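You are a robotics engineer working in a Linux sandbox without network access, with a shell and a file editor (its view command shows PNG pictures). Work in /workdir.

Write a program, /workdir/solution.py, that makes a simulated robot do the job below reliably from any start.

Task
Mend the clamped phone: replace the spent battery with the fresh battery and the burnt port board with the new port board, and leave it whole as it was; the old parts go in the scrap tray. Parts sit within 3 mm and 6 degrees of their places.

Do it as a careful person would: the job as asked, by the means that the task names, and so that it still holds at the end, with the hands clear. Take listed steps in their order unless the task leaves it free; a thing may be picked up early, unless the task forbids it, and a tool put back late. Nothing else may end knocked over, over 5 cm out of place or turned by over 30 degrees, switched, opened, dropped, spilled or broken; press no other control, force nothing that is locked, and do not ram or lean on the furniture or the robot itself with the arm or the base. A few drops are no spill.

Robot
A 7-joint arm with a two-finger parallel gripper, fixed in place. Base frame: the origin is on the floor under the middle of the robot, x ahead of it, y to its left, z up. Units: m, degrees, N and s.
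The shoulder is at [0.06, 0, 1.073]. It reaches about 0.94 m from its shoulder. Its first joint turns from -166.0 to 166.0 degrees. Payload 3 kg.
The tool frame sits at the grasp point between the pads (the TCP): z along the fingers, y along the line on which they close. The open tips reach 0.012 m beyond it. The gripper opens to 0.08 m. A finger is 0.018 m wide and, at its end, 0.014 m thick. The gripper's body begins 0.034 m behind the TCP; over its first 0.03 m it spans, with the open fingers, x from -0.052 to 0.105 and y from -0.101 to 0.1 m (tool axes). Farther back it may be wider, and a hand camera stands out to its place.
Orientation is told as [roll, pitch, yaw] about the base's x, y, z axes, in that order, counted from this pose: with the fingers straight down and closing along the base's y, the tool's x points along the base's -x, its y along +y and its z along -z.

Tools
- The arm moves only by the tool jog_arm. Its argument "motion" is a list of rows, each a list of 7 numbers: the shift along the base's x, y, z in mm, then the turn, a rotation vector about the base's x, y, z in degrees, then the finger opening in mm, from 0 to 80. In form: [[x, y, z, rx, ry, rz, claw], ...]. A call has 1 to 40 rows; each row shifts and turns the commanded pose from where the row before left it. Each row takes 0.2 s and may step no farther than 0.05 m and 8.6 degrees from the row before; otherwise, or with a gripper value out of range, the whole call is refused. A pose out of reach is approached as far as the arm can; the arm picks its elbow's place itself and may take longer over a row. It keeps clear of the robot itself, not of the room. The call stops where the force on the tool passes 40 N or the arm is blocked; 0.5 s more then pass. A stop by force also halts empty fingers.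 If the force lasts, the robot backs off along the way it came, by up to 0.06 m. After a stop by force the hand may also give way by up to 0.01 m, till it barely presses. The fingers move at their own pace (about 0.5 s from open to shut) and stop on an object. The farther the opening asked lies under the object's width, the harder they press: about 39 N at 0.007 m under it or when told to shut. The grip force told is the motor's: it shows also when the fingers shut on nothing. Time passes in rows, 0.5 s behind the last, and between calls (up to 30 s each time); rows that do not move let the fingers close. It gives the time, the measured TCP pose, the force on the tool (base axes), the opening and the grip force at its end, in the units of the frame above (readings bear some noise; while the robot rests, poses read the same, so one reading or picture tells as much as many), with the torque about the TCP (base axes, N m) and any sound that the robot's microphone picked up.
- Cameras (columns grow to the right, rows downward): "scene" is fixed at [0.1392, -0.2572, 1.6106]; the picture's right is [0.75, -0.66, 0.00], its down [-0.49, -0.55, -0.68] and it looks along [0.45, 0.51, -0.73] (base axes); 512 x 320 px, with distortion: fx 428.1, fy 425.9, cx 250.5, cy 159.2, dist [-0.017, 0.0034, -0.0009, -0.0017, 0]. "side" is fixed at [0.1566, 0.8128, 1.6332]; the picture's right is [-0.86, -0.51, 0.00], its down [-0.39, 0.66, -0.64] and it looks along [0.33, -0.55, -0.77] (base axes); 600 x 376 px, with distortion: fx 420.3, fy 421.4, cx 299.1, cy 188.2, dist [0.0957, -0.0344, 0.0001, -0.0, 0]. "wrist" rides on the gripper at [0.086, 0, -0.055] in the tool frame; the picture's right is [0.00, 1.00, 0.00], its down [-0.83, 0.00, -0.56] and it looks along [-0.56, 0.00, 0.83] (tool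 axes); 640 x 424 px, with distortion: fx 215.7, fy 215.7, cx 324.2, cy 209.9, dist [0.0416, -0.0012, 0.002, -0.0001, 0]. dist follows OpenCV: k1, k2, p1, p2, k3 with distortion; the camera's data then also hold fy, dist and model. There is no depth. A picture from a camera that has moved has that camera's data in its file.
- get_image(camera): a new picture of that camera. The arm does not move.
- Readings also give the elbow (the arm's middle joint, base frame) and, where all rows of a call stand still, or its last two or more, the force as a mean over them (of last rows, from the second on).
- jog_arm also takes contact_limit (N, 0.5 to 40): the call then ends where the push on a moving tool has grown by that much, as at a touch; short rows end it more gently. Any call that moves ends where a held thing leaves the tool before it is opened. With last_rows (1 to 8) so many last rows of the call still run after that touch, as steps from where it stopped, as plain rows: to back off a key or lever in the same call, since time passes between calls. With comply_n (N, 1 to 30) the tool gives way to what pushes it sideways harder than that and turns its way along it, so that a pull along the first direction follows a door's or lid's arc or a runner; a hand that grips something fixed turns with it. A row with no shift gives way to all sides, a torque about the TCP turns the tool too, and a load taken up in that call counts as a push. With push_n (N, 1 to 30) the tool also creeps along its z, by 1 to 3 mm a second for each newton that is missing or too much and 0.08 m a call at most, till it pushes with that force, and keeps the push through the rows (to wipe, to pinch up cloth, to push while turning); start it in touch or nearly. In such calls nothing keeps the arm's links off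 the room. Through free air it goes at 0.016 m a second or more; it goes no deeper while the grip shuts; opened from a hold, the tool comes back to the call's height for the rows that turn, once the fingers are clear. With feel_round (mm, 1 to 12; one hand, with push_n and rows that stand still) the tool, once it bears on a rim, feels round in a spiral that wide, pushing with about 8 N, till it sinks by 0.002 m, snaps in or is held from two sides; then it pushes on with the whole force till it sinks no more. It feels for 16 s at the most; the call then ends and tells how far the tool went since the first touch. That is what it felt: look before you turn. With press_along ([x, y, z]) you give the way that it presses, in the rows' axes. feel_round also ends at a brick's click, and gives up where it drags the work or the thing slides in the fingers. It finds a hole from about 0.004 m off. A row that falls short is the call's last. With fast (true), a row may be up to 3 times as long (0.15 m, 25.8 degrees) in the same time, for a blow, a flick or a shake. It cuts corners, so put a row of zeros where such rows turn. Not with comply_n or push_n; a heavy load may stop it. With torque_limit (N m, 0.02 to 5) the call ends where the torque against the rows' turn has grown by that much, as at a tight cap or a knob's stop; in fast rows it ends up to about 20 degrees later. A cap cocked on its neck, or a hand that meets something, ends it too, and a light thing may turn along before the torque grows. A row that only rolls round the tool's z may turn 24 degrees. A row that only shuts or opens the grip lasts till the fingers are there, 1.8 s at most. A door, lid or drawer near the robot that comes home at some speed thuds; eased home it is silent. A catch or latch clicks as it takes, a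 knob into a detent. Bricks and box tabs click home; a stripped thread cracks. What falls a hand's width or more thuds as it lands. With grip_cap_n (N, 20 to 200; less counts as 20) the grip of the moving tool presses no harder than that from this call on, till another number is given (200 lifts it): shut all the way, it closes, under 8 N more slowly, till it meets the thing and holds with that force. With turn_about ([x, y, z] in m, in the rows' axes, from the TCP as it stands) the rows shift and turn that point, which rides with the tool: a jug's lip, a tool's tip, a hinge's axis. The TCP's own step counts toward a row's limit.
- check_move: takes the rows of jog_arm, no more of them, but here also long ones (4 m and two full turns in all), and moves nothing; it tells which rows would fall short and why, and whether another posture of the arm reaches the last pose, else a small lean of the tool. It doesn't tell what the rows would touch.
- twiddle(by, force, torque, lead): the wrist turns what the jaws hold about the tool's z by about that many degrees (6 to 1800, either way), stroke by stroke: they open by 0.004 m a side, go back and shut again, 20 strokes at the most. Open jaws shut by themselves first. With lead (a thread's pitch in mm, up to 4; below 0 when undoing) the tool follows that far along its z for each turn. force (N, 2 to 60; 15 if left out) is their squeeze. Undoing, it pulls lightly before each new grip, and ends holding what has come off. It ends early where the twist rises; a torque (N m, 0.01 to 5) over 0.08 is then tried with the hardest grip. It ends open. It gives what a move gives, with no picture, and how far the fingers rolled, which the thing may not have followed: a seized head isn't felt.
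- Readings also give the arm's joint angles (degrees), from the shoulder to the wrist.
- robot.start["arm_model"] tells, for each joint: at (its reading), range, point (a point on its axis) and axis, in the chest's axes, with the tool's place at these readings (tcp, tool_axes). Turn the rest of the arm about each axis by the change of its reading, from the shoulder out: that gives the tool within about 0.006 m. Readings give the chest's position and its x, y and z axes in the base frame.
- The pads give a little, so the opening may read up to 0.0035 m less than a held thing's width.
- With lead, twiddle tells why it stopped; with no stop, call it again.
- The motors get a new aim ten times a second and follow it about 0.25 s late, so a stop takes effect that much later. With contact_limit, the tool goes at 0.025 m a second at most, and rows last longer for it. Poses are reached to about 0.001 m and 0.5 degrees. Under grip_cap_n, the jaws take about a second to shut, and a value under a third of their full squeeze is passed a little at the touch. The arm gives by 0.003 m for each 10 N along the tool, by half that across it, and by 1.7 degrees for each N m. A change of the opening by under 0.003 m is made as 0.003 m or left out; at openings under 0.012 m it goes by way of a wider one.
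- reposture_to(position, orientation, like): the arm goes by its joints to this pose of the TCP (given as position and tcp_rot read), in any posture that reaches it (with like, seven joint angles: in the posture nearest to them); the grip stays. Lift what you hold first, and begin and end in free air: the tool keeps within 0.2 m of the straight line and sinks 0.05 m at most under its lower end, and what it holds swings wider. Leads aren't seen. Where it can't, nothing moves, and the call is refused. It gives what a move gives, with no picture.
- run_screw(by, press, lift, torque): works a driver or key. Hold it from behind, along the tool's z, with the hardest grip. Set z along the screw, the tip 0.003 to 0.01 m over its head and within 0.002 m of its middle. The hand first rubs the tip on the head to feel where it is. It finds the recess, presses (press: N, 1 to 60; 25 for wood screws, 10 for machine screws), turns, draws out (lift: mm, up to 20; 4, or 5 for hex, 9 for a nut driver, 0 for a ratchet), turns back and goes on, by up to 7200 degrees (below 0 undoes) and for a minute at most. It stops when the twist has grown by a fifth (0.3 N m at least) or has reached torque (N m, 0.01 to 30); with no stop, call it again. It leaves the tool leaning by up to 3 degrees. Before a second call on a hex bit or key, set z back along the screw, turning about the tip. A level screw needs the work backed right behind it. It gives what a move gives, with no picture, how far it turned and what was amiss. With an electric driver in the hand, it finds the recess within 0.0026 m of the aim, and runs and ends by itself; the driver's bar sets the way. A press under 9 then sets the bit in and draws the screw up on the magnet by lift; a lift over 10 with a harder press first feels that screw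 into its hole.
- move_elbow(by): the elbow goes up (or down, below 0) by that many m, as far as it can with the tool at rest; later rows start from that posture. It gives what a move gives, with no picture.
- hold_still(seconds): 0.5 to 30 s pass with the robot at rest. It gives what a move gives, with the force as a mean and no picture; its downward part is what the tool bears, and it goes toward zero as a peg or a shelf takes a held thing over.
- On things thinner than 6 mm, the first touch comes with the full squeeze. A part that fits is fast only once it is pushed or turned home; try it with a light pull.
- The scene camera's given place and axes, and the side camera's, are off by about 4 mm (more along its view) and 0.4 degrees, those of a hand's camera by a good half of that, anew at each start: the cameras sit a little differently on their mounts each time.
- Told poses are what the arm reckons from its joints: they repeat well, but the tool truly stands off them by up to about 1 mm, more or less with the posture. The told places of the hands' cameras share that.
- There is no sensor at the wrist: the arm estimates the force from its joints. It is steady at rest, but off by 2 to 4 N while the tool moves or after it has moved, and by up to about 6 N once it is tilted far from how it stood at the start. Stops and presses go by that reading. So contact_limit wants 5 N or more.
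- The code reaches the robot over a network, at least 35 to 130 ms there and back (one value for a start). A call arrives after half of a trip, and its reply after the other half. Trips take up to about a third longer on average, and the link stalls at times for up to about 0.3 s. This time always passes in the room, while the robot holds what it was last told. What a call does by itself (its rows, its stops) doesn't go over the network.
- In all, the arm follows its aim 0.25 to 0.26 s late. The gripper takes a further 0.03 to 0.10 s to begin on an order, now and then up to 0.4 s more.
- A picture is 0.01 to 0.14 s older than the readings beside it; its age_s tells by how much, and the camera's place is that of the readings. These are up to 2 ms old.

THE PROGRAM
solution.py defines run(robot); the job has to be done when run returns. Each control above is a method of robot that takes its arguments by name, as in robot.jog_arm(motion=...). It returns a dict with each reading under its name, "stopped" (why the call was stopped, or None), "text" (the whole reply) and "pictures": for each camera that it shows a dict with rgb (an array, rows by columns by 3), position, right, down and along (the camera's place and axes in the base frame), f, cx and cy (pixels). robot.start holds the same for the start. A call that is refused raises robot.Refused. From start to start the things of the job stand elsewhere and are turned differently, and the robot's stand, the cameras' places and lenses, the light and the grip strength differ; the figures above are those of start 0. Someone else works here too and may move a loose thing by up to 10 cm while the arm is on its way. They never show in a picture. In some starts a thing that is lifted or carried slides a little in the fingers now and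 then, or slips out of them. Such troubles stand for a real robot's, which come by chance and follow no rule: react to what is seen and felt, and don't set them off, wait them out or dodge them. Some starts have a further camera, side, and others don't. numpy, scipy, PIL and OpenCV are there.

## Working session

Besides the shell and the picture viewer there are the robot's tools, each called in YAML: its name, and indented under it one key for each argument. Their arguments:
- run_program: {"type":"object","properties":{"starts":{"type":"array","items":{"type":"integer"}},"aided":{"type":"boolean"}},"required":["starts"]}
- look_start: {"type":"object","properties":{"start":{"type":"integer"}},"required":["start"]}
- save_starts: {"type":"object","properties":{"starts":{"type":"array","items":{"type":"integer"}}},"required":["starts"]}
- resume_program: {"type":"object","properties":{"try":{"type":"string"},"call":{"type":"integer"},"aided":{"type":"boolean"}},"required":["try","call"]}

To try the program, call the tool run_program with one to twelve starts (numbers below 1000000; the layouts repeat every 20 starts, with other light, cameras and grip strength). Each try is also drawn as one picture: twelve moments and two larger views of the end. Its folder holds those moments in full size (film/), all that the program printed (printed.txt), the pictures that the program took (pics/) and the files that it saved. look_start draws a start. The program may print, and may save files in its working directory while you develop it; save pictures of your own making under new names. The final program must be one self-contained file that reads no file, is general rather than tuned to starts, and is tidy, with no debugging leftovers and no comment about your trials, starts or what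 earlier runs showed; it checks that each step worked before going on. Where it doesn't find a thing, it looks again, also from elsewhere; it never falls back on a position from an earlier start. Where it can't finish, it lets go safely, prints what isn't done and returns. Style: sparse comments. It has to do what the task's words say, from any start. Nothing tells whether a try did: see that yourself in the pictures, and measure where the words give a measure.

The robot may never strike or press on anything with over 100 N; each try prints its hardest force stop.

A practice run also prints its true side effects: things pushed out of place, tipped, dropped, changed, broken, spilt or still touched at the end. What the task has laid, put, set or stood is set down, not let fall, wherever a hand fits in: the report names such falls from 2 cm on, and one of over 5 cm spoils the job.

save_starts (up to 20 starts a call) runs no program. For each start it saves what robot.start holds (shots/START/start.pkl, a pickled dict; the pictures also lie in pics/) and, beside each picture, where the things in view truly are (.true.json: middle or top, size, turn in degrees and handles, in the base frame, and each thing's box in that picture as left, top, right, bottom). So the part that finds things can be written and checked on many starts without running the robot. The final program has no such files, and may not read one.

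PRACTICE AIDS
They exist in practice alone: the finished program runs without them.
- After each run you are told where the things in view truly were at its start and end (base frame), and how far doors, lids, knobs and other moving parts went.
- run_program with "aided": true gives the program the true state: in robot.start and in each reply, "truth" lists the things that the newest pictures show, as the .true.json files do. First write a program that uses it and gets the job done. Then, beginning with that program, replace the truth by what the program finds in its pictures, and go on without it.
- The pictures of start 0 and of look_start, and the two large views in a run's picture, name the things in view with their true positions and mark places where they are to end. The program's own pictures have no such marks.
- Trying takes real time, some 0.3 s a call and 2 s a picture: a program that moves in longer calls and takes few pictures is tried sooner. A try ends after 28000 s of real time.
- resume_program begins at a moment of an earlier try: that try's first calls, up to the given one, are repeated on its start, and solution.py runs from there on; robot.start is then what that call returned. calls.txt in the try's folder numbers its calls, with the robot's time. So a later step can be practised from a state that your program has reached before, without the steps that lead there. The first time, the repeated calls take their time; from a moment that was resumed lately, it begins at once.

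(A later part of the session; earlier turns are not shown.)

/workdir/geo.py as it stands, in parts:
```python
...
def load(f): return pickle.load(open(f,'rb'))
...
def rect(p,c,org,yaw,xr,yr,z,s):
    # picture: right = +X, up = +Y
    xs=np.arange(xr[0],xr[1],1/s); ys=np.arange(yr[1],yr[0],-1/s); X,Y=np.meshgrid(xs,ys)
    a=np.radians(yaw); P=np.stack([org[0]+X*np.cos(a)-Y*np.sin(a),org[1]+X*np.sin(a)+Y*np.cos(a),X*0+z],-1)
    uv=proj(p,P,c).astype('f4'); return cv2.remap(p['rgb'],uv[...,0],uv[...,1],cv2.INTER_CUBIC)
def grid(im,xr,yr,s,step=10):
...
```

resume_program:
  try: "runs/003_start0"
  call: 20

```text
start 0: the program ran to its end; ended at 168 s after 159 calls; force stops 0; side effects: fx shield is still touched; picture: runs/016_start0/film.png
truly, at the start (base frame, m): new port board middle [0.474, 0.408, 0.757], turned -93.0 degrees; fresh battery middle [0.558, 0.404, 0.757], turned -93.0 degrees; purple back cover middle [0.595, 0.2, 0.784], turned -90.0 degrees; scrap top [0.575, 0.552, 0.746], turned 0.0 degrees
truly, at the end (base frame, m): new port board middle [0.474, 0.408, 0.757], turned -93.0 degrees; fresh battery middle [0.558, 0.404, 0.757], turned -93.0 degrees; flex cable middle [0.583, 0.188, 0.773], turned -90.0 degrees; shield cover middle [0.654, 0.199, 0.774], turned -91.0 degrees; loudspeaker middle [0.527, 0.2, 0.773], turned -90.0 degrees; purple back cover middle [0.595, -0.05, 0.756], turned -90.0 degrees; spent battery middle [0.589, 0.2, 0.772], turned -90.0 degrees; scrap top [0.575, 0.552, 0.746], turned 0.0 degrees; spares board middle [0.531, 0.405, 0.748], turned -93.0 degrees; phone leaflet middle [0.926, 0.113, 0.873], turned -82.0 degrees; scrap tray middle [0.575, 0.552, 0.752], turned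 0.0 degrees
[649.9 199.8 792.3] [-0.1 -0.2  0.3] [0.0, -0.2, 0.1] F [-0.7, 0.6, -2.2] w 55.1 38.8  heard: pop
[650.1 200.  784.3] [0.7 0.2 4.8] [0.0, -0.3, 0.1] F [-2.3, -1.2, 11.1] w 55.1 38.8  heard: snap
RES (array([-0.1,  0. ]), 0.0) True 5 8.1 [ 0.2  0.  -2.4] 0.7843
[649.9 199.7 792.3] [-0.1 -0.3  0.3] [0.0, -0.2, 0.1] F [-0.7, 0.0, -2.4] w 55.1 38.6  heard: pop
[649.8 199.7 783.7] [-0.3 -0.1  4.2] [0.0, -0.3, 0.1] F [-4.1, 1.1, 8.8] w 55.1 38.8  heard: snap
RES (array([0.8, 0.1]), 0.0) True 5 8.3 [-0.9 -0.4 -2.7] 0.7838
[649.8 199.8 791.8] [-0.2 -0.2 -0.2] [-0.1, -0.2, 0.1] F [-2.5, 0.3, -0.5] w 55.1 38.6  heard: pop
[649.8 200.  784. ] [ 2.6 -0.4  6. ] [0.0, -0.5, 0.1] F [2.9, -0.5, 11.1] w 55.1 39.0  heard: snap
RES (array([-0.7, -0.1]), 0.0) True 6 9.6 [ 0.6  0.  -2.9] 0.784
[649.8 199.5 792.1] [-0.2 -0.7  0.1] [-0.1, -0.3, 0.1] F [-0.9, 0.0, 0.0] w 55.1 39.2  heard: pop
[650.4 200.1 784. ] [ 0.2 -1.4  4.5] [-0.1, -0.3, 0.1] F [-4.0, -4.4, 9.1] w 55.1 39.4  heard: snap
RES (array([0. , 0.7]), -0.1) True 5 7.2 [-0.1 -0.5 -3. ] 0.784
[650.  200.7 791.8] [-0.2 -0.1 -0.2] [0.1, -0.1, 0.0] F [-0.4, -0.5, 0.2] w 55.1 38.9  heard: pop
[650.7 199.7 784.4] [0.8 1.9 4.9] [0.2, -0.2, 0.1] F [-1.8, 4.4, 8.9] w 55.1 39.1  heard: snap
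RES (array([ 0.1, -0.5]), 0.1) True 5 7.2 [-0.1  0.5 -2.8] 0.7844
[650.1 199.8 791.9] [ 0.2 -0.6 -0.1] [-0.1, 0.0, 0.1] F [-0.5, 0.2, -1.0] w 55.1 38.8  heard: pop
[650.  200.  784.1] [0.8 0.3 6.1] [-0.2, -0.3, 1.3] F [-2.9, -1.0, 12.7] w 55.1 39.0  heard: snap
RES (array([-0.2, -0.1]), 1.6) True 6 10.4 [ 0.2  0.2 -2.6] 0.7841
[649.9 200.  791.7] [ 0.  -0.9 -0.3] [-0.1, 0.0, 0.1] F [-1.2, 0.5, -2.0] w 55.1 39.1  heard: pop
[651.  200.  784.9] [-0.6  0.9  8.4] [0.0, -0.2, 0.2] F [-9.9, 0.5, 15.5] w 55.1 38.5  heard: snap
RES (array([ 1. , -0.1]), 0.0) True 7 14.0 [ 0.2  0.3 -2. ] 0.7849
[650.6 199.1 785. ] [-0.4 -0.9  0.1] [0.0, -0.2, 0.2] F [-0.9, 1.0, -0.6] w 62.2 0.0  heard: pop
RES (array([0. , 1.1]), 0.0) False 13 32.4 [ 0.7  0.1 -3.5] 0.7834
RES   back (False, 12, np.float64(28.8), array([ 0.3, -0.3, -4.1]))
```

```bash
cd /workdir; grep RES runs/016_start0/printed.txt | cut -c1-120
```

```text
RES (array([-0.1,  0. ]), 0.0) True 5 8.1 [ 0.2  0.  -2.4] 0.7843
RES (array([0.8, 0.1]), 0.0) True 5 8.3 [-0.9 -0.4 -2.7] 0.7838
RES (array([-0.7, -0.1]), 0.0) True 6 9.6 [ 0.6  0.  -2.9] 0.784
RES (array([0. , 0.7]), -0.1) True 5 7.2 [-0.1 -0.5 -3. ] 0.784
RES (array([ 0.1, -0.5]), 0.1) True 5 7.2 [-0.1  0.5 -2.8] 0.7844
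RES (array([-0.2, -0.1]), 1.6) True 6 10.4 [ 0.2  0.2 -2.6] 0.7841
RES (array([ 1. , -0.1]), 0.0) True 7 14.0 [ 0.2  0.3 -2. ] 0.7849
RES (array([0. , 1.1]), 0.0) False 13 32.4 [ 0.7  0.1 -3.5] 0.7834
RES   back (False, 12, np.float64(28.8), array([ 0.3, -0.3, -4.1]))
```

```bash
cd /workdir; cat > r1.py <<'E'
from geo import *
v=np.load('c0.npy'); c=v[:6]; org=v[6:8]
def R(f,xr,yr,z,s,o=org,yaw=0,st=5):
    im=grid(rect(load(f),c,o,yaw,xr,yr,z,s),xr,yr,s,st); return (255*(im/255)**0.75).astype('u1')
def hs(ims):
    h=max(i.shape[0] for i in ims); return np.hstack([np.pad(i,((0,h-i.shape[0]),(0,0),(0,0))) for i in ims])
def vs(ims):
    w=max(i.shape[1] for i in ims); return np.vstack([np.pad(i,((0,0),(0,w-i.shape[1]),(0,0))) for i in ims])
if __name__=='__main__':
    a=hs([R('runs/003_start0/v1.pkl',(-82,-56),(-32,32),776,9),R('runs/003_start0/v2.pkl',(32,78),(-32,32),776,9),R('runs/002_start0/v0.pkl',(40,85),(-40,24),778,9),R('runs/002_start0/v4.pkl',(-12,12),(-27,27),757,10,o=[474,408],yaw=-3),R('runs/011_start0/u1.pkl',(-81,-57),(-27,27),771,10)])
    b=hs([R('runs/002_start0/v5.pkl',(-52,52),(-32,32),759,7,o=[558,404],yaw=-3),R('runs/002_start0/v0.pkl',(-92,92),(-70,70),765,4.2,st=10)])
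    cv2.imwrite('tmp/a.png',vs([a,b]))
E
python3 r1.py
```

```text
(no output)
```

View /workdir/tmp/a.png

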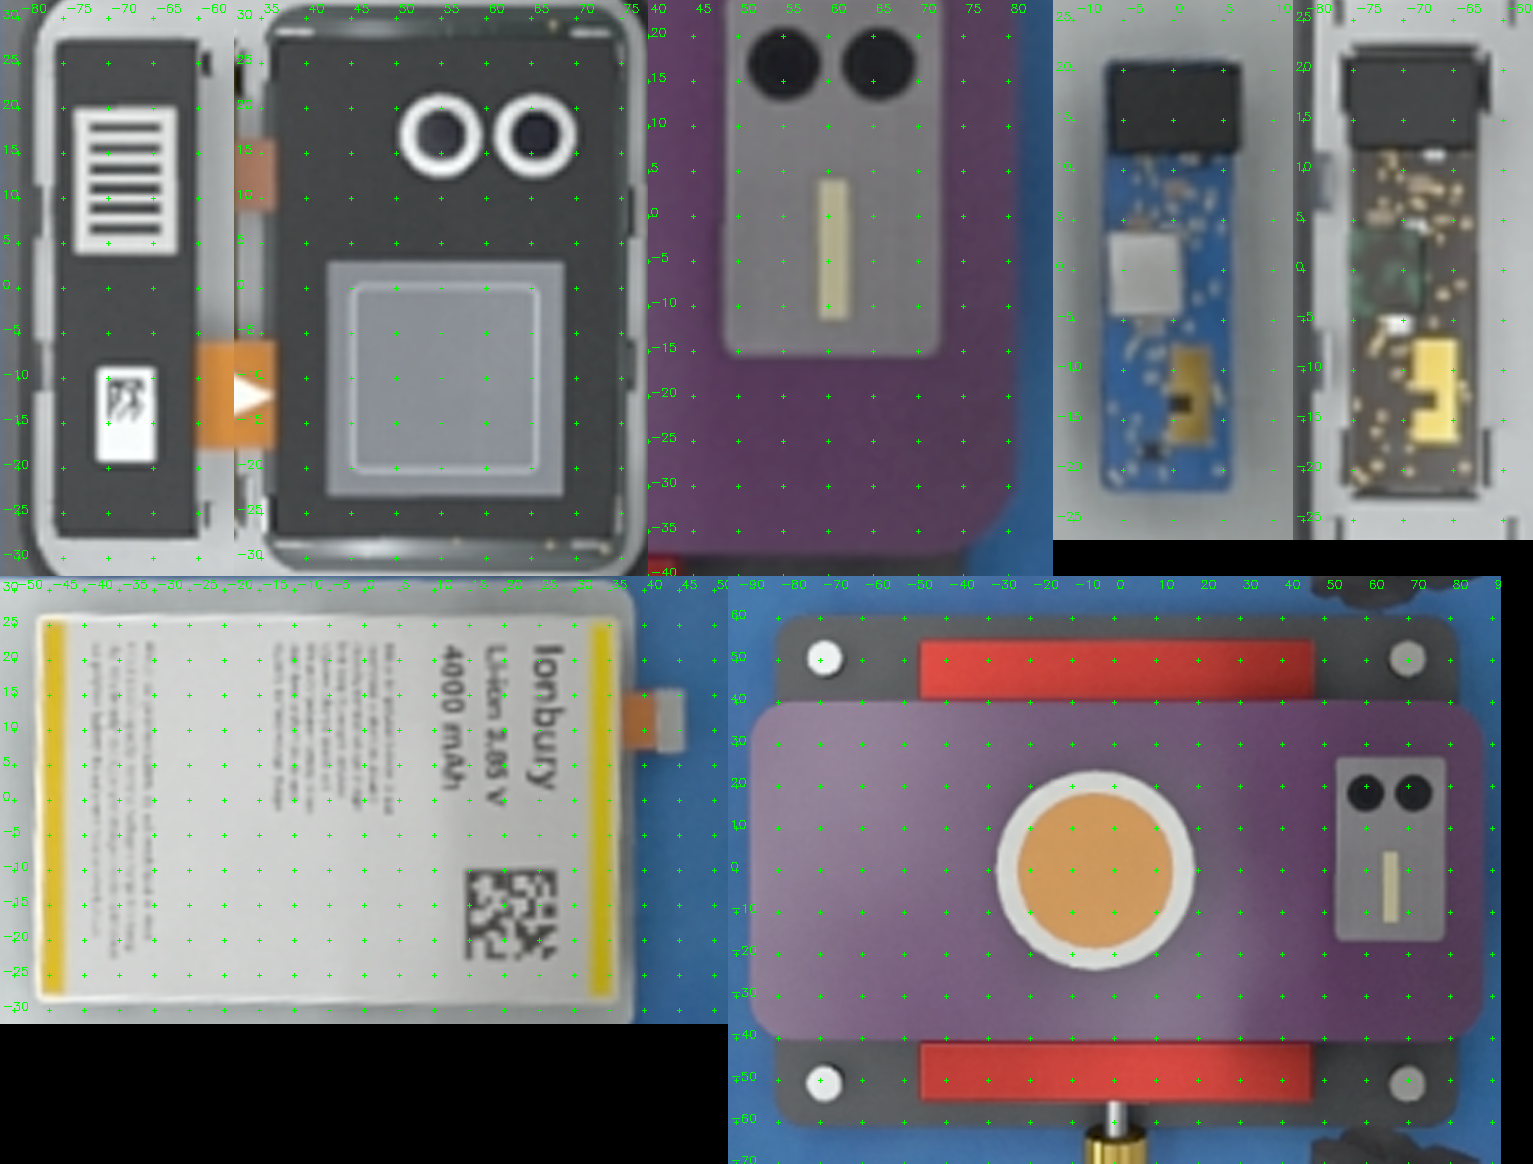

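```bash
cd /workdir; ls; cat devlib.py; cat body.py; cat geo.py; cat cal0.py; cat r1.py; cat show.py
```

```text
body.py
c0.npy
cal0.py
dev_tri.py
devlib.py
geo.py
pics
r1.py
runs
shots
show.py
solution.py
start0
tmp
import numpy as np, cv2, pickle, json
from scipy.spatial.transform import Rotation as Rot
R0 = np.diag([-1.0, 1.0, -1.0])
CAM_P = np.array([0.086, 0, -0.055])
def rpy(r, p, y):
    return Rot.from_euler('xyz', [r, p, y], degrees=True).as_matrix() @ R0
class Dev:
    def __init__(s, robot):
        s.r = robot; s.last = robot.start; s.claw = min(80, s.last['width'] * 1000); s.n = 0; s.v=0; s.cp=s.p; s.cR=s.R
    @property
    def p(s): return np.array(s.last['position'], float)
    @property
    def R(s): return rpy(*s.last['tcp_rot'])
    def jog(s, rows, **kw):
        s.last = s.r.jog_arm(motion=[[float(v) for v in r] for r in rows], **kw)
        l = s.last
        for r in rows:
            s.cp = s.cp + np.array(r[:3]) / 1000; s.cR = Rot.from_rotvec(r[3:6], degrees=True).as_matrix() @ s.cR
        if l['stopped'] or 'push_n' in kw: s.cp = s.p; s.cR = s.R
        h=[x for x in l['text'].split('\n') if 'heard' in x.lower()]
        if h or l['stopped'] or s.v: print((s.p*1000).round(1), ((s.p-s.cp)*1000).round(1), l['tcp_rot'], 'F', l['ft_force'], 'w', round(l['width']*1000,1), l['gripper_force'], str(l['stopped'] or '')[11:50], *h)
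        return l
    def go(s, p, R=None, claw=None, step=0.03, **kw):
        if claw is not None: s.claw = claw
        d = np.array(p, float) - s.cp
        w = np.zeros(3) if R is None else Rot.from_matrix(R @ s.cR.T).as_rotvec(degrees=True)
        n = int(max(1, np.ceil(np.linalg.norm(d) / step), np.ceil(np.linalg.norm(w) / 7)))
        rows = [[*(d * 1000 / n), *(w / n), s.claw]] * n
        while rows:
            l = s.jog(rows[:40], **kw); rows = rows[40:]
        return l
    def camgo(s, c, R, **kw):
        return s.go(np.array(c) - R @ CAM_P, R, **kw)
    def look(s, target, R, dist, **kw):
        along = R @ np.array([-0.5625, 0, 0.8268])
        return s.camgo(np.array(target) - along * dist, R, **kw)
    def pic(s, name, cam='wrist'):
        l = s.r.get_image(camera=cam)
        p = dict(l['pictures'][cam]); p['tcp'] = l.get('position'); p['rot'] = l.get('tcp_rot'); p['truth'] = l.get('truth')
        pickle.dump(p, open(f'{name}.pkl', 'wb'))
        return p
def touch(d, p, R, claw, z0, z1, lim=5):
    if d.p[2]<z0+0.01: d.go([d.p[0],d.p[1],z0+0.02])
    d.go([p[0],p[1],z0+0.02],R,claw=claw)
    d.go([p[0],p[1],z0],R)
    f0=d.last['ft_force']
    n=int((z0-z1)/0.0005)
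    d.jog([[0,0,-0.5,0,0,0,d.claw]]*n,contact_limit=lim)
    if 0: print('TOUCH',p,claw,d.last['position'],d.last['ft_force'],f0,d.last['torque'])
def views(d,c,tag,which=(0,1,2,3,4,5,6)):
    c=np.array(c)
    vs=[(c,rpy(0,34,0),0.15),(c+[-0.06,0,0],rpy(0,34,0),0.125),(c+[0.05,0,0],rpy(0,34,0),0.125),(c+[-0.06,0,0],rpy(0,0,0),0.125),(c+[0.04,0,0],rpy(0,0,0),0.125),(c,rpy(0,0,80),0.13),(c,rpy(0,0,-90),0.13)]
    for k in which:
        d.look(*vs[k]); p=d.pic(f'{tag}{k}')
    return p
def truth(d,name=None):
    t=d.pic('tmp')['truth']
    for x in t:
        if name is None or name in x['name']: print('   T',x['name'],x.get('centre'),x.get('yaw'),x.get('tilt'),x.get('foot_top_z'))
def up(d,n=6,z=0.83):
    for i in range(n//2):
        d.jog([[0,0,1,0,0,0,d.claw]]*2)
    d.go([d.cp[0],d.cp[1],z])
def off(c,yaw,x,y):
    a=np.radians(yaw); return [c[0]+(x*np.cos(a)-y*np.sin(a))/1000,c[1]+(x*np.sin(a)+y*np.cos(a))/1000]
Z=0.797
def mv(d,p,R,z=Z,claw=None):
    if d.cp[2]<z-0.001: d.go([d.cp[0],d.cp[1],z])
    d.go([p[0],p[1],z],R,claw=claw)
def down(d,z0,z1):
    d.go([d.cp[0],d.cp[1],z0],step=0.01)
    d.jog([[0,0,-0.5,0,0,0,d.claw]]*int((z0-z1)/0.0005),contact_limit=5)
def shut(d,cap): d.claw=0; d.v=1; d.jog([[0,0,0,0,0,0,0]]*2,grip_cap_n=cap); d.v=0
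def opn(d,w): d.claw=w; d.jog([[0,0,0,0,0,0,w]])
def push(d,n):
    d.v=1
    for i in range(n): d.jog([[0,0,-1,0,0,0,d.claw]])
    d.v=0
def fine(d,p):
    for i in range(3):
        e=(np.array(p)-d.p[:2])*1000
        if np.abs(e).max()<0.25: break
        d.jog([[*e,0,0,0,0,d.claw]])

def heard(l): return ' '.join(x for x in l['text'].split('\n') if x.startswith('heard'))
def press(d,fmax,step=1.5):
    p0=d.p.copy(); f0=np.array(d.last['ft_force']); r=d.p[:2]-[0.06,0]; r/=np.linalg.norm(r); n=0; f=0
    while f<fmax and n<20:
        l=d.jog([[*(-r*0.13*step*(f>1.5)),-step,0,0,0,d.claw]]); n+=1
        if 'snap' in heard(l): return True,n,f,(d.p-p0)*1000
        f=l['ft_force'][2]-f0[2]
    return False,n,f,(d.p-p0)*1000
def relax(d):
    d.jog([[*((d.p-d.cp)*1000),0,0,0,d.claw]])
def run(robot):
    d = Dev(robot); d.claw=62; R=rpy(0,0,0)
    c=np.array([0.65,0.2])
    for dx,dy,dw in [(0,0,0),(0.8,0,0),(-0.8,0,0),(0,0.8,0),(0,-0.8,0),(0,0,1.5),(1.3,0,0),(0,1.3,0),(-1.3,0,0),(0,0,3),(0,-1.8,0),(-1.8,0,0),(0,0,5),(2.4,0,0)]:
        mv(d,c,R,0.8,62); d.go([*c,0.784],step=0.01); fine(d,c); d.claw=0; d.jog([[0,0,0,0,0,0,0]]*2); g=d.p[:2].copy(); w0=d.last['tcp_rot'][2]
        d.jog([[0,0,2,0,0,0,0]]*4)
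        t=g+np.array([dx,dy])/1000
        d.go([*t,0.787],rpy(0,0,dw)); fine(d,t)
        o=((d.p[:2]-g)*1000).round(1),round(d.last['tcp_rot'][2]-w0,1)
        ok,n,f,dp=press(d,28); relax(d)
        print('RES',o,ok,n,round(f,1),dp.round(1),d.p[2])
        if not ok:
            d.go([*d.cp[:2],0.788]); d.go([*g,0.787],R); fine(d,g); r=press(d,28); relax(d); print('RES   back',r)
            if not r[0]: break
        opn(d,62)
import numpy as np,cv2,pickle,glob
from scipy.spatial.transform import Rotation as Rot
from scipy.optimize import least_squares
def load(f): return pickle.load(open(f,'rb'))
def cam(p,c=np.zeros(6)):
    A=np.array([p['right'],p['down'],p['along']]).T
    u,_,vt=np.linalg.svd(A); A=u@vt
    return p['position']*1000+A@c[:3], A@Rot.from_rotvec(c[3:6],degrees=True).as_matrix()
def proj(p,X,c=np.zeros(6)):
    o,A=cam(p,c); q=(np.asarray(X,float)-o)@A
    x,y=q[...,0]/q[...,2],q[...,1]/q[...,2]; k1,k2,p1,p2,_=p['dist']; r=x*x+y*y; s=1+k1*r+k2*r*r
    return np.stack([p['cx']+p['f']*(x*s+2*p1*x*y+p2*(r+2*x*x)),p['cy']+p['fy']*(y*s+p1*(r+2*y*y)+2*p2*x*y)],-1)
def rect(p,c,org,yaw,xr,yr,z,s):
    # picture: right = +X, up = +Y
    xs=np.arange(xr[0],xr[1],1/s); ys=np.arange(yr[1],yr[0],-1/s); X,Y=np.meshgrid(xs,ys)
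    a=np.radians(yaw); P=np.stack([org[0]+X*np.cos(a)-Y*np.sin(a),org[1]+X*np.sin(a)+Y*np.cos(a),X*0+z],-1)
    uv=proj(p,P,c).astype('f4'); return cv2.remap(p['rgb'],uv[...,0],uv[...,1],cv2.INTER_CUBIC)
def grid(im,xr,yr,s,step=10):
    im=im[:,:,::-1].copy()
    for x in range(int(np.ceil(xr[0]/step))*step,int(xr[1]),step):
        u=int((x-xr[0])*s); cv2.putText(im,str(x),(u+2,12),0,0.4,(0,255,0),1)
        for y in range(int(np.ceil(yr[0]/step))*step,int(yr[1]),step):
            v=int((yr[1]-y)*s); cv2.drawMarker(im,(u,v),(0,255,0),0,5,1)
    for y in range(int(np.ceil(yr[0]/step))*step,int(yr[1]),step):
        cv2.putText(im,str(y),(2,int((yr[1]-y)*s)),0,0.4,(0,255,0),1)
    return im
from geo import *
fs=sorted(glob.glob('runs/00[234]_start0/v?.pkl'))
ps=[load(f) for f in fs]
S=np.array([[595+a*67,200+b*47,755] for a in(-1,1) for b in(-1,1)],float); c=np.zeros(6)
for it in range(3):
    obs=[]
    for p in ps:
        for k in range(4):
            uv=proj(p,S[k],c)
            o,A=cam(p,c)
            if ((S[k]-o)@A)[2]<50 or not(20<uv[0]<620 and 15<uv[1]<265): continue
            im=rect(p,c,S[k],0,(-10,10.01),(-10.01,10),S[k][2],5).min(2).astype(float)
            t=(np.percentile(im,97)+np.percentile(im,30))/2
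            n,lab,st,ce=cv2.connectedComponentsWithStats((im>t).astype('u1'))
            if n<2: continue
            j=1+np.argmin(np.linalg.norm(ce[1:]-50,axis=1))
            if not(36<st[j,2]<46 and 36<st[j,3]<46 and st[j,4]>0.74*st[j,2]*st[j,3]): continue
            obs.append((p,k,proj(p,S[k]+[ce[j,0]/5-10,10-ce[j,1]/5,0],c),st[j,4]))
    def mk(v): return np.array([[v[0]+a*v[3],v[1]+b*v[4],v[2]] for a in(-1,1) for b in(-1,1)])
    def res(v): return np.concatenate([proj(p,mk(v[6:])[k],v[:6])-uv for p,k,uv,_ in obs])
    r=least_squares(res,np.r_[c,595,200,755,67,47],loss='soft_l1',f_scale=0.3); c=r.x[:6]; S=mk(r.x[6:])
    print(len(obs),r.x.round(2),r.fun.std(),np.median([np.sqrt(o[3]/np.pi)/5 for o in obs]))
print(r.fun.reshape(-1,2).round(2).T)
np.save('c0.npy',r.x)
from geo import *
v=np.load('c0.npy'); c=v[:6]; org=v[6:8]
def R(f,xr,yr,z,s,o=org,yaw=0,st=5):
    im=grid(rect(load(f),c,o,yaw,xr,yr,z,s),xr,yr,s,st); return (255*(im/255)**0.75).astype('u1')
def hs(ims):
    h=max(i.shape[0] for i in ims); return np.hstack([np.pad(i,((0,h-i.shape[0]),(0,0),(0,0))) for i in ims])
def vs(ims):
    w=max(i.shape[1] for i in ims); return np.vstack([np.pad(i,((0,0),(0,w-i.shape[1]),(0,0))) for i in ims])
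if __name__=='__main__':
    a=hs([R('runs/003_start0/v1.pkl',(-82,-56),(-32,32),776,9),R('runs/003_start0/v2.pkl',(32,78),(-32,32),776,9),R('runs/002_start0/v0.pkl',(40,85),(-40,24),778,9),R('runs/002_start0/v4.pkl',(-12,12),(-27,27),757,10,o=[474,408],yaw=-3),R('runs/011_start0/u1.pkl',(-81,-57),(-27,27),771,10)])
    b=hs([R('runs/002_start0/v5.pkl',(-52,52),(-32,32),759,7,o=[558,404],yaw=-3),R('runs/002_start0/v0.pkl',(-92,92),(-70,70),765,4.2,st=10)])
    cv2.imwrite('tmp/a.png',vs([a,b]))
import sys,pickle,cv2,numpy as np
# show.py out scale cols [crop x0,y0,x1,y1] files
def load(f):
    if f.endswith('.pkl'): return pickle.load(open(f,'rb'))['rgb'][:,:,::-1].copy()
    return cv2.imread(f)
out,sc,cols=sys.argv[1],float(sys.argv[2]),int(sys.argv[3]); fs=sys.argv[4:]; crop=None
if ',' in fs[0]: crop=list(map(int,fs[0].split(','))); fs=fs[1:]
ims=[]
for f in fs:
    im=load(f)
    if crop: im=im[crop[1]:crop[3],crop[0]:crop[2]]
    ims.append(cv2.resize(im,None,fx=sc,fy=sc,interpolation=cv2.INTER_CUBIC if sc>1 else cv2.INTER_AREA))
while len(ims)%cols: ims.append(ims[0]*0)
cv2.imwrite('tmp/'+out+'.png',np.vstack([np.hstack(ims[i:i+cols]) for i in range(0,len(ims),cols)]))
```

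```bash
cd /workdir; ls shots/0 shots/0/pics runs runs/015_start0 runs/013_start0; cat shots/0/pics/*scene*.true.json | head -150
```

```text
runs:
002_start0
003_start0
004_start0
005_start0
006_start0
007_start0
008_start0
009_start0
010_start0
011_start0
012_start0
013_start0
014_start0
015_start0
016_start0

runs/013_start0:
calls.txt
film
film.png
n0.pkl
n1.pkl
n2.pkl
n3.pkl
p0.pkl
p1.pkl
pics
printed.txt
solution.py
tmp.pkl

runs/015_start0:
b0.pkl
b1.pkl
b2.pkl
b3.pkl
c0.pkl
c1.pkl
c2.pkl
c3.pkl
calls.txt
f0.pkl
f1.pkl
f2.pkl
f3.pkl
film
film.png
loud0.pkl
loud1.pkl
loud2.pkl
loud3.pkl
n0.pkl
n1.pkl
n2.pkl
n3.pkl
p0.pkl
p1.pkl
pics
printed.txt
shield0.pkl
shield1.pkl
shield2.pkl
shield3.pkl
solution.py
tmp.pkl

shots/0:
pics
start.pkl

shots/0/pics:
000_scene.json
000_scene.png
000_scene.true.json
000_side.json
000_side.png
000_side.true.json
000_wrist.json
000_wrist.png
000_wrist.true.json
{"time_s": 0.0, "things": [{"name": "new port board", "centre": [0.474, 0.408, 0.757], "size": [0.044, 0.013, 0.006], "yaw": -93.0, "tilt": 0, "foot_top_z": [0.754, 0.759], "box": [173, 172, 186, 185]}, {"name": "fresh battery", "centre": [0.558, 0.404, 0.757], "size": [0.056, 0.094, 0.005], "yaw": -93.0, "tilt": 0, "foot_top_z": [0.754, 0.759], "box": [186, 151, 224, 178]}, {"name": "purple back cover", "centre": [0.595, 0.2, 0.784], "size": [0.075, 0.162, 0.028], "yaw": -90.0, "tilt": 0, "foot_top_z": [0.77, 0.798], "box": [235, 172, 301, 225]}, {"name": "scrap", "top": [0.575, 0.552, 0.746], "size": [0.144, 0.134], "yaw": 0.0}]}
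```

View /workdir/start0/pics/000_scene.png

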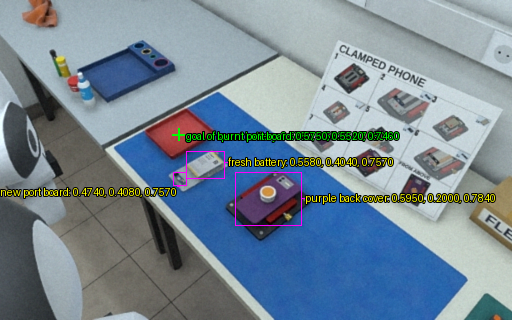

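```bash
cd /workdir; python show.py m 0.75 4 $(for i in $(seq 0 19); do echo shots/$i/pics/000_scene.png; done); python show.py w 0.6 4 $(for i in $(seq 0 19); do echo shots/$i/pics/000_wrist.png; done); python - <<'E'
import pickle,json,glob
for i in range(20):
    s=pickle.load(open(f'shots/{i}/start.pkl','rb'))
    t={}
    for f in glob.glob(f'shots/{i}/pics/*.true.json'):
        for x in json.load(open(f))['things']: t[x['name']]=x
    print(i,s['position'],s['tcp_rot'],list(s['pictures']),s['pictures']['scene']['position'].round(2),[(k[:8],(v.get('centre') or v.get('top'))[:3],v['yaw']) for k,v in sorted(t.items())])
E
```

```text
0 [0.1645, 0.3442, 0.9971] [-0.1, 0.0, 0.1] ['scene', 'wrist', 'side'] [ 0.14 -0.26  1.61] [('fresh ba', [0.558, 0.404, 0.757], -93.0), ('new port', [0.474, 0.408, 0.757], -93.0), ('purple b', [0.595, 0.2, 0.784], -90.0), ('scrap', [0.575, 0.552, 0.746], 0.0)]
1 [0.406, -0.1307, 1.0437] [0.0, 0.0, -0.1] ['scene', 'wrist', 'side'] [ 0.39 -0.32  1.6 ] [('fresh ba', [0.708, 0.346, 0.757], -71.0), ('new port', [0.629, 0.319, 0.757], -71.0), ('purple b', [0.745, 0.15, 0.784], -90.0), ('scrap', [0.725, 0.502, 0.746], 0.0)]
2 [0.39, -0.1477, 1.0728] [0.0, 0.1, 0.1] ['scene', 'wrist', 'side'] [0.31 0.84 1.5 ] [('fresh ba', [0.756, 0.336, 0.757], -113.0), ('new port', [0.679, 0.368, 0.757], -113.0), ('purple b', [0.745, 0.15, 0.784], -90.0), ('scrap', [0.725, 0.502, 0.746], 0.0)]
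3 [0.41, -0.0957, 1.0387] [0.0, 0.0, 0.0] ['scene', 'wrist', 'side'] [0.01 1.47 1.9 ] [('fresh ba', [0.672, 0.435, 0.757], -69.0), ('new port', [0.594, 0.405, 0.757], -69.0), ('purple b', [0.645, 0.25, 0.784], -90.0), ('scrap', [0.625, 0.602, 0.746], 0.0), ('small mo', [0.54, -0.385, 0.748], -90.0)]
4 [0.4732, 0.1075, 1.0465] [0.0, 0.0, 0.0] ['scene', 'wrist', 'side'] [0.08 0.83 1.83] [('fresh ba', [0.719, 0.267, 0.757], -93.0), ('new port', [0.636, 0.271, 0.757], -93.0), ('purple b', [0.695, 0.1, 0.784], -90.0), ('scrap', [0.675, 0.452, 0.746], 0.0), ('spares b', [0.693, 0.269, 0.748], -93.0)]
5 [0.4326, 0.1855, 1.085] [0.0, 0.0, 0.0] ['scene', 'wrist', 'side'] [0.28 0.95 1.46] [('fresh ba', [0.679, 0.428, 0.757], -89.0), ('new port', [0.595, 0.425, 0.757], -89.0), ('purple b', [0.645, 0.2, 0.784], -90.0), ('scrap', [0.625, 0.552, 0.746], 0.0)]
6 [0.4045, 0.0157, 1.0197] [0.0, 0.0, 0.0] ['scene', 'wrist', 'side'] [0.36 0.71 1.61] [('fresh ba', [0.817, 0.363, 0.757], -94.0), ('new port', [0.734, 0.368, 0.757], -94.0), ('purple b', [0.745, 0.15, 0.784], -90.0), ('scrap', [0.725, 0.502, 0.746], 0.0)]
7 [0.5302, -0.0613, 1.0162] [0.0, 0.0, 0.0] ['scene', 'wrist', 'side'] [0.16 1.   1.84] [('fresh ba', [0.621, 0.413, 0.757], -88.0), ('new port', [0.538, 0.41, 0.757], -88.0), ('purple b', [0.645, 0.2, 0.784], -90.0), ('scrap', [0.625, 0.552, 0.746], 0.0)]
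8 [0.4765, -0.1086, 1.016] [-0.1, -0.1, 0.0] ['scene', 'wrist', 'side'] [0.18 0.61 1.54] [('fresh ba', [0.704, 0.309, 0.757], -102.0), ('new port', [0.623, 0.327, 0.757], -102.0), ('purple b', [0.645, 0.1, 0.784], -90.0), ('scrap', [0.625, 0.452, 0.746], 0.0)]
9 [0.4408, 0.0788, 1.0268] [0.0, 0.0, 0.0] ['scene', 'wrist', 'side'] [0.42 0.94 1.41] [('fresh ba', [0.627, 0.278, 0.757], -92.0), ('new port', [0.544, 0.282, 0.757], -92.0), ('purple b', [0.645, 0.1, 0.784], -90.0), ('scrap', [0.625, 0.452, 0.746], 0.0), ('spares b', [0.601, 0.279, 0.748], -92.0)]
10 [0.311, 0.3964, 1.0841] [0.0, 0.0, 0.0] ['scene', 'wrist', 'side'] [ 0.22 -0.18  1.62] [('fresh ba', [0.62, 0.267, 0.757], -75.0), ('new port', [0.54, 0.245, 0.757], -75.0), ('purple b', [0.645, 0.05, 0.784], -90.0), ('scrap', [0.625, 0.402, 0.746], 0.0)]
11 [0.3858, 0.1022, 1.065] [0.0, 0.1, -0.1] ['scene', 'wrist', 'side'] [ 0.37 -0.84  1.58] [('fresh ba', [0.607, 0.282, 0.757], -105.0), ('new port', [0.527, 0.303, 0.757], -105.0), ('purple b', [0.645, 0.1, 0.784], -90.0), ('scrap', [0.625, 0.452, 0.746], 0.0), ('spares b', [0.582, 0.288, 0.748], -105.0)]
12 [0.4077, 0.102, 1.033] [0.1, 0.1, 0.0] ['scene', 'wrist', 'side'] [ 0.45 -0.41  1.53] [('fresh ba', [0.654, 0.36, 0.757], -101.0), ('new port', [0.572, 0.376, 0.757], -101.0), ('purple b', [0.695, 0.15, 0.784], -90.0), ('scrap', [0.675, 0.502, 0.746], 0.0), ('spares b', [0.628, 0.365, 0.748], -101.0)]
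13 [0.4773, 0.0865, 1.0819] [0.0, 0.0, 0.0] ['scene', 'wrist', 'side'] [0.27 1.04 1.41] [('fresh ba', [0.641, 0.433, 0.757], -102.0), ('new port', [0.559, 0.45, 0.757], -102.0), ('purple b', [0.595, 0.25, 0.784], -90.0), ('scrap', [0.575, 0.602, 0.746], 0.0)]
14 [0.4574, 0.1621, 1.0113] [0.0, 0.0, 0.0] ['scene', 'wrist', 'side'] [0.36 0.94 1.58] [('fresh ba', [0.579, 0.431, 0.757], -104.0), ('new port', [0.498, 0.451, 0.757], -104.0), ('purple b', [0.595, 0.25, 0.784], -90.0), ('scrap', [0.575, 0.602, 0.746], 0.0), ('spares b', [0.553, 0.437, 0.748], -104.0)]
15 [0.3797, 0.3045, 1.0572] [0.0, 0.0, 0.1] ['scene', 'wrist', 'side'] [-0.31  0.68  1.65] [('fresh ba', [0.178, 0.665, 0.757], -16.0), ('new port', [0.155, 0.584, 0.757], -16.0), ('purple b', [0.279, 0.492, 0.784], -45.0), ('scrap', [0.016, 0.726, 0.746], 45.0)]
16 [0.4344, 0.2157, 1.0441] [0.0, 0.0, 0.0] ['scene', 'wrist', 'side'] [0.26 0.87 1.48] [('fresh ba', [0.711, 0.362, 0.757], -110.0), ('new port', [0.632, 0.39, 0.757], -110.0), ('purple b', [0.695, 0.2, 0.784], -90.0), ('scrap', [0.675, 0.552, 0.746], 0.0), ('spares b', [0.686, 0.371, 0.748], -110.0)]
17 [0.3637, 0.4252, 1.0568] [-0.1, 0.1, -0.1] ['scene', 'wrist', 'side'] [ 0.22 -0.32  1.88] [('fresh ba', [0.714, 0.389, 0.757], -114.0), ('new port', [0.638, 0.423, 0.757], -114.0), ('purple b', [0.645, 0.2, 0.784], -90.0), ('scrap', [0.625, 0.552, 0.746], 0.0), ('scrap tr', [0.625, 0.552, 0.752], 0.0)]
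18 [0.4001, -0.0107, 1.0318] [0.0, 0.0, 0.0] ['scene', 'wrist', 'side'] [0.29 0.74 1.54] [('fresh ba', [0.659, 0.266, 0.757], -104.0), ('new port', [0.577, 0.285, 0.757], -104.0), ('purple b', [0.645, 0.1, 0.784], -90.0), ('scrap', [0.625, 0.452, 0.746], 0.0)]
19 [0.4233, -0.2371, 0.9923] [0.0, 0.1, 0.0] ['scene', 'wrist', 'side'] [0.18 0.62 1.47] [('fresh ba', [0.77, 0.259, 0.757], -87.0), ('new port', [0.686, 0.254, 0.757], -87.0), ('purple b', [0.695, 0.05, 0.784], -90.0), ('scrap', [0.675, 0.402, 0.746], 0.0)]
```

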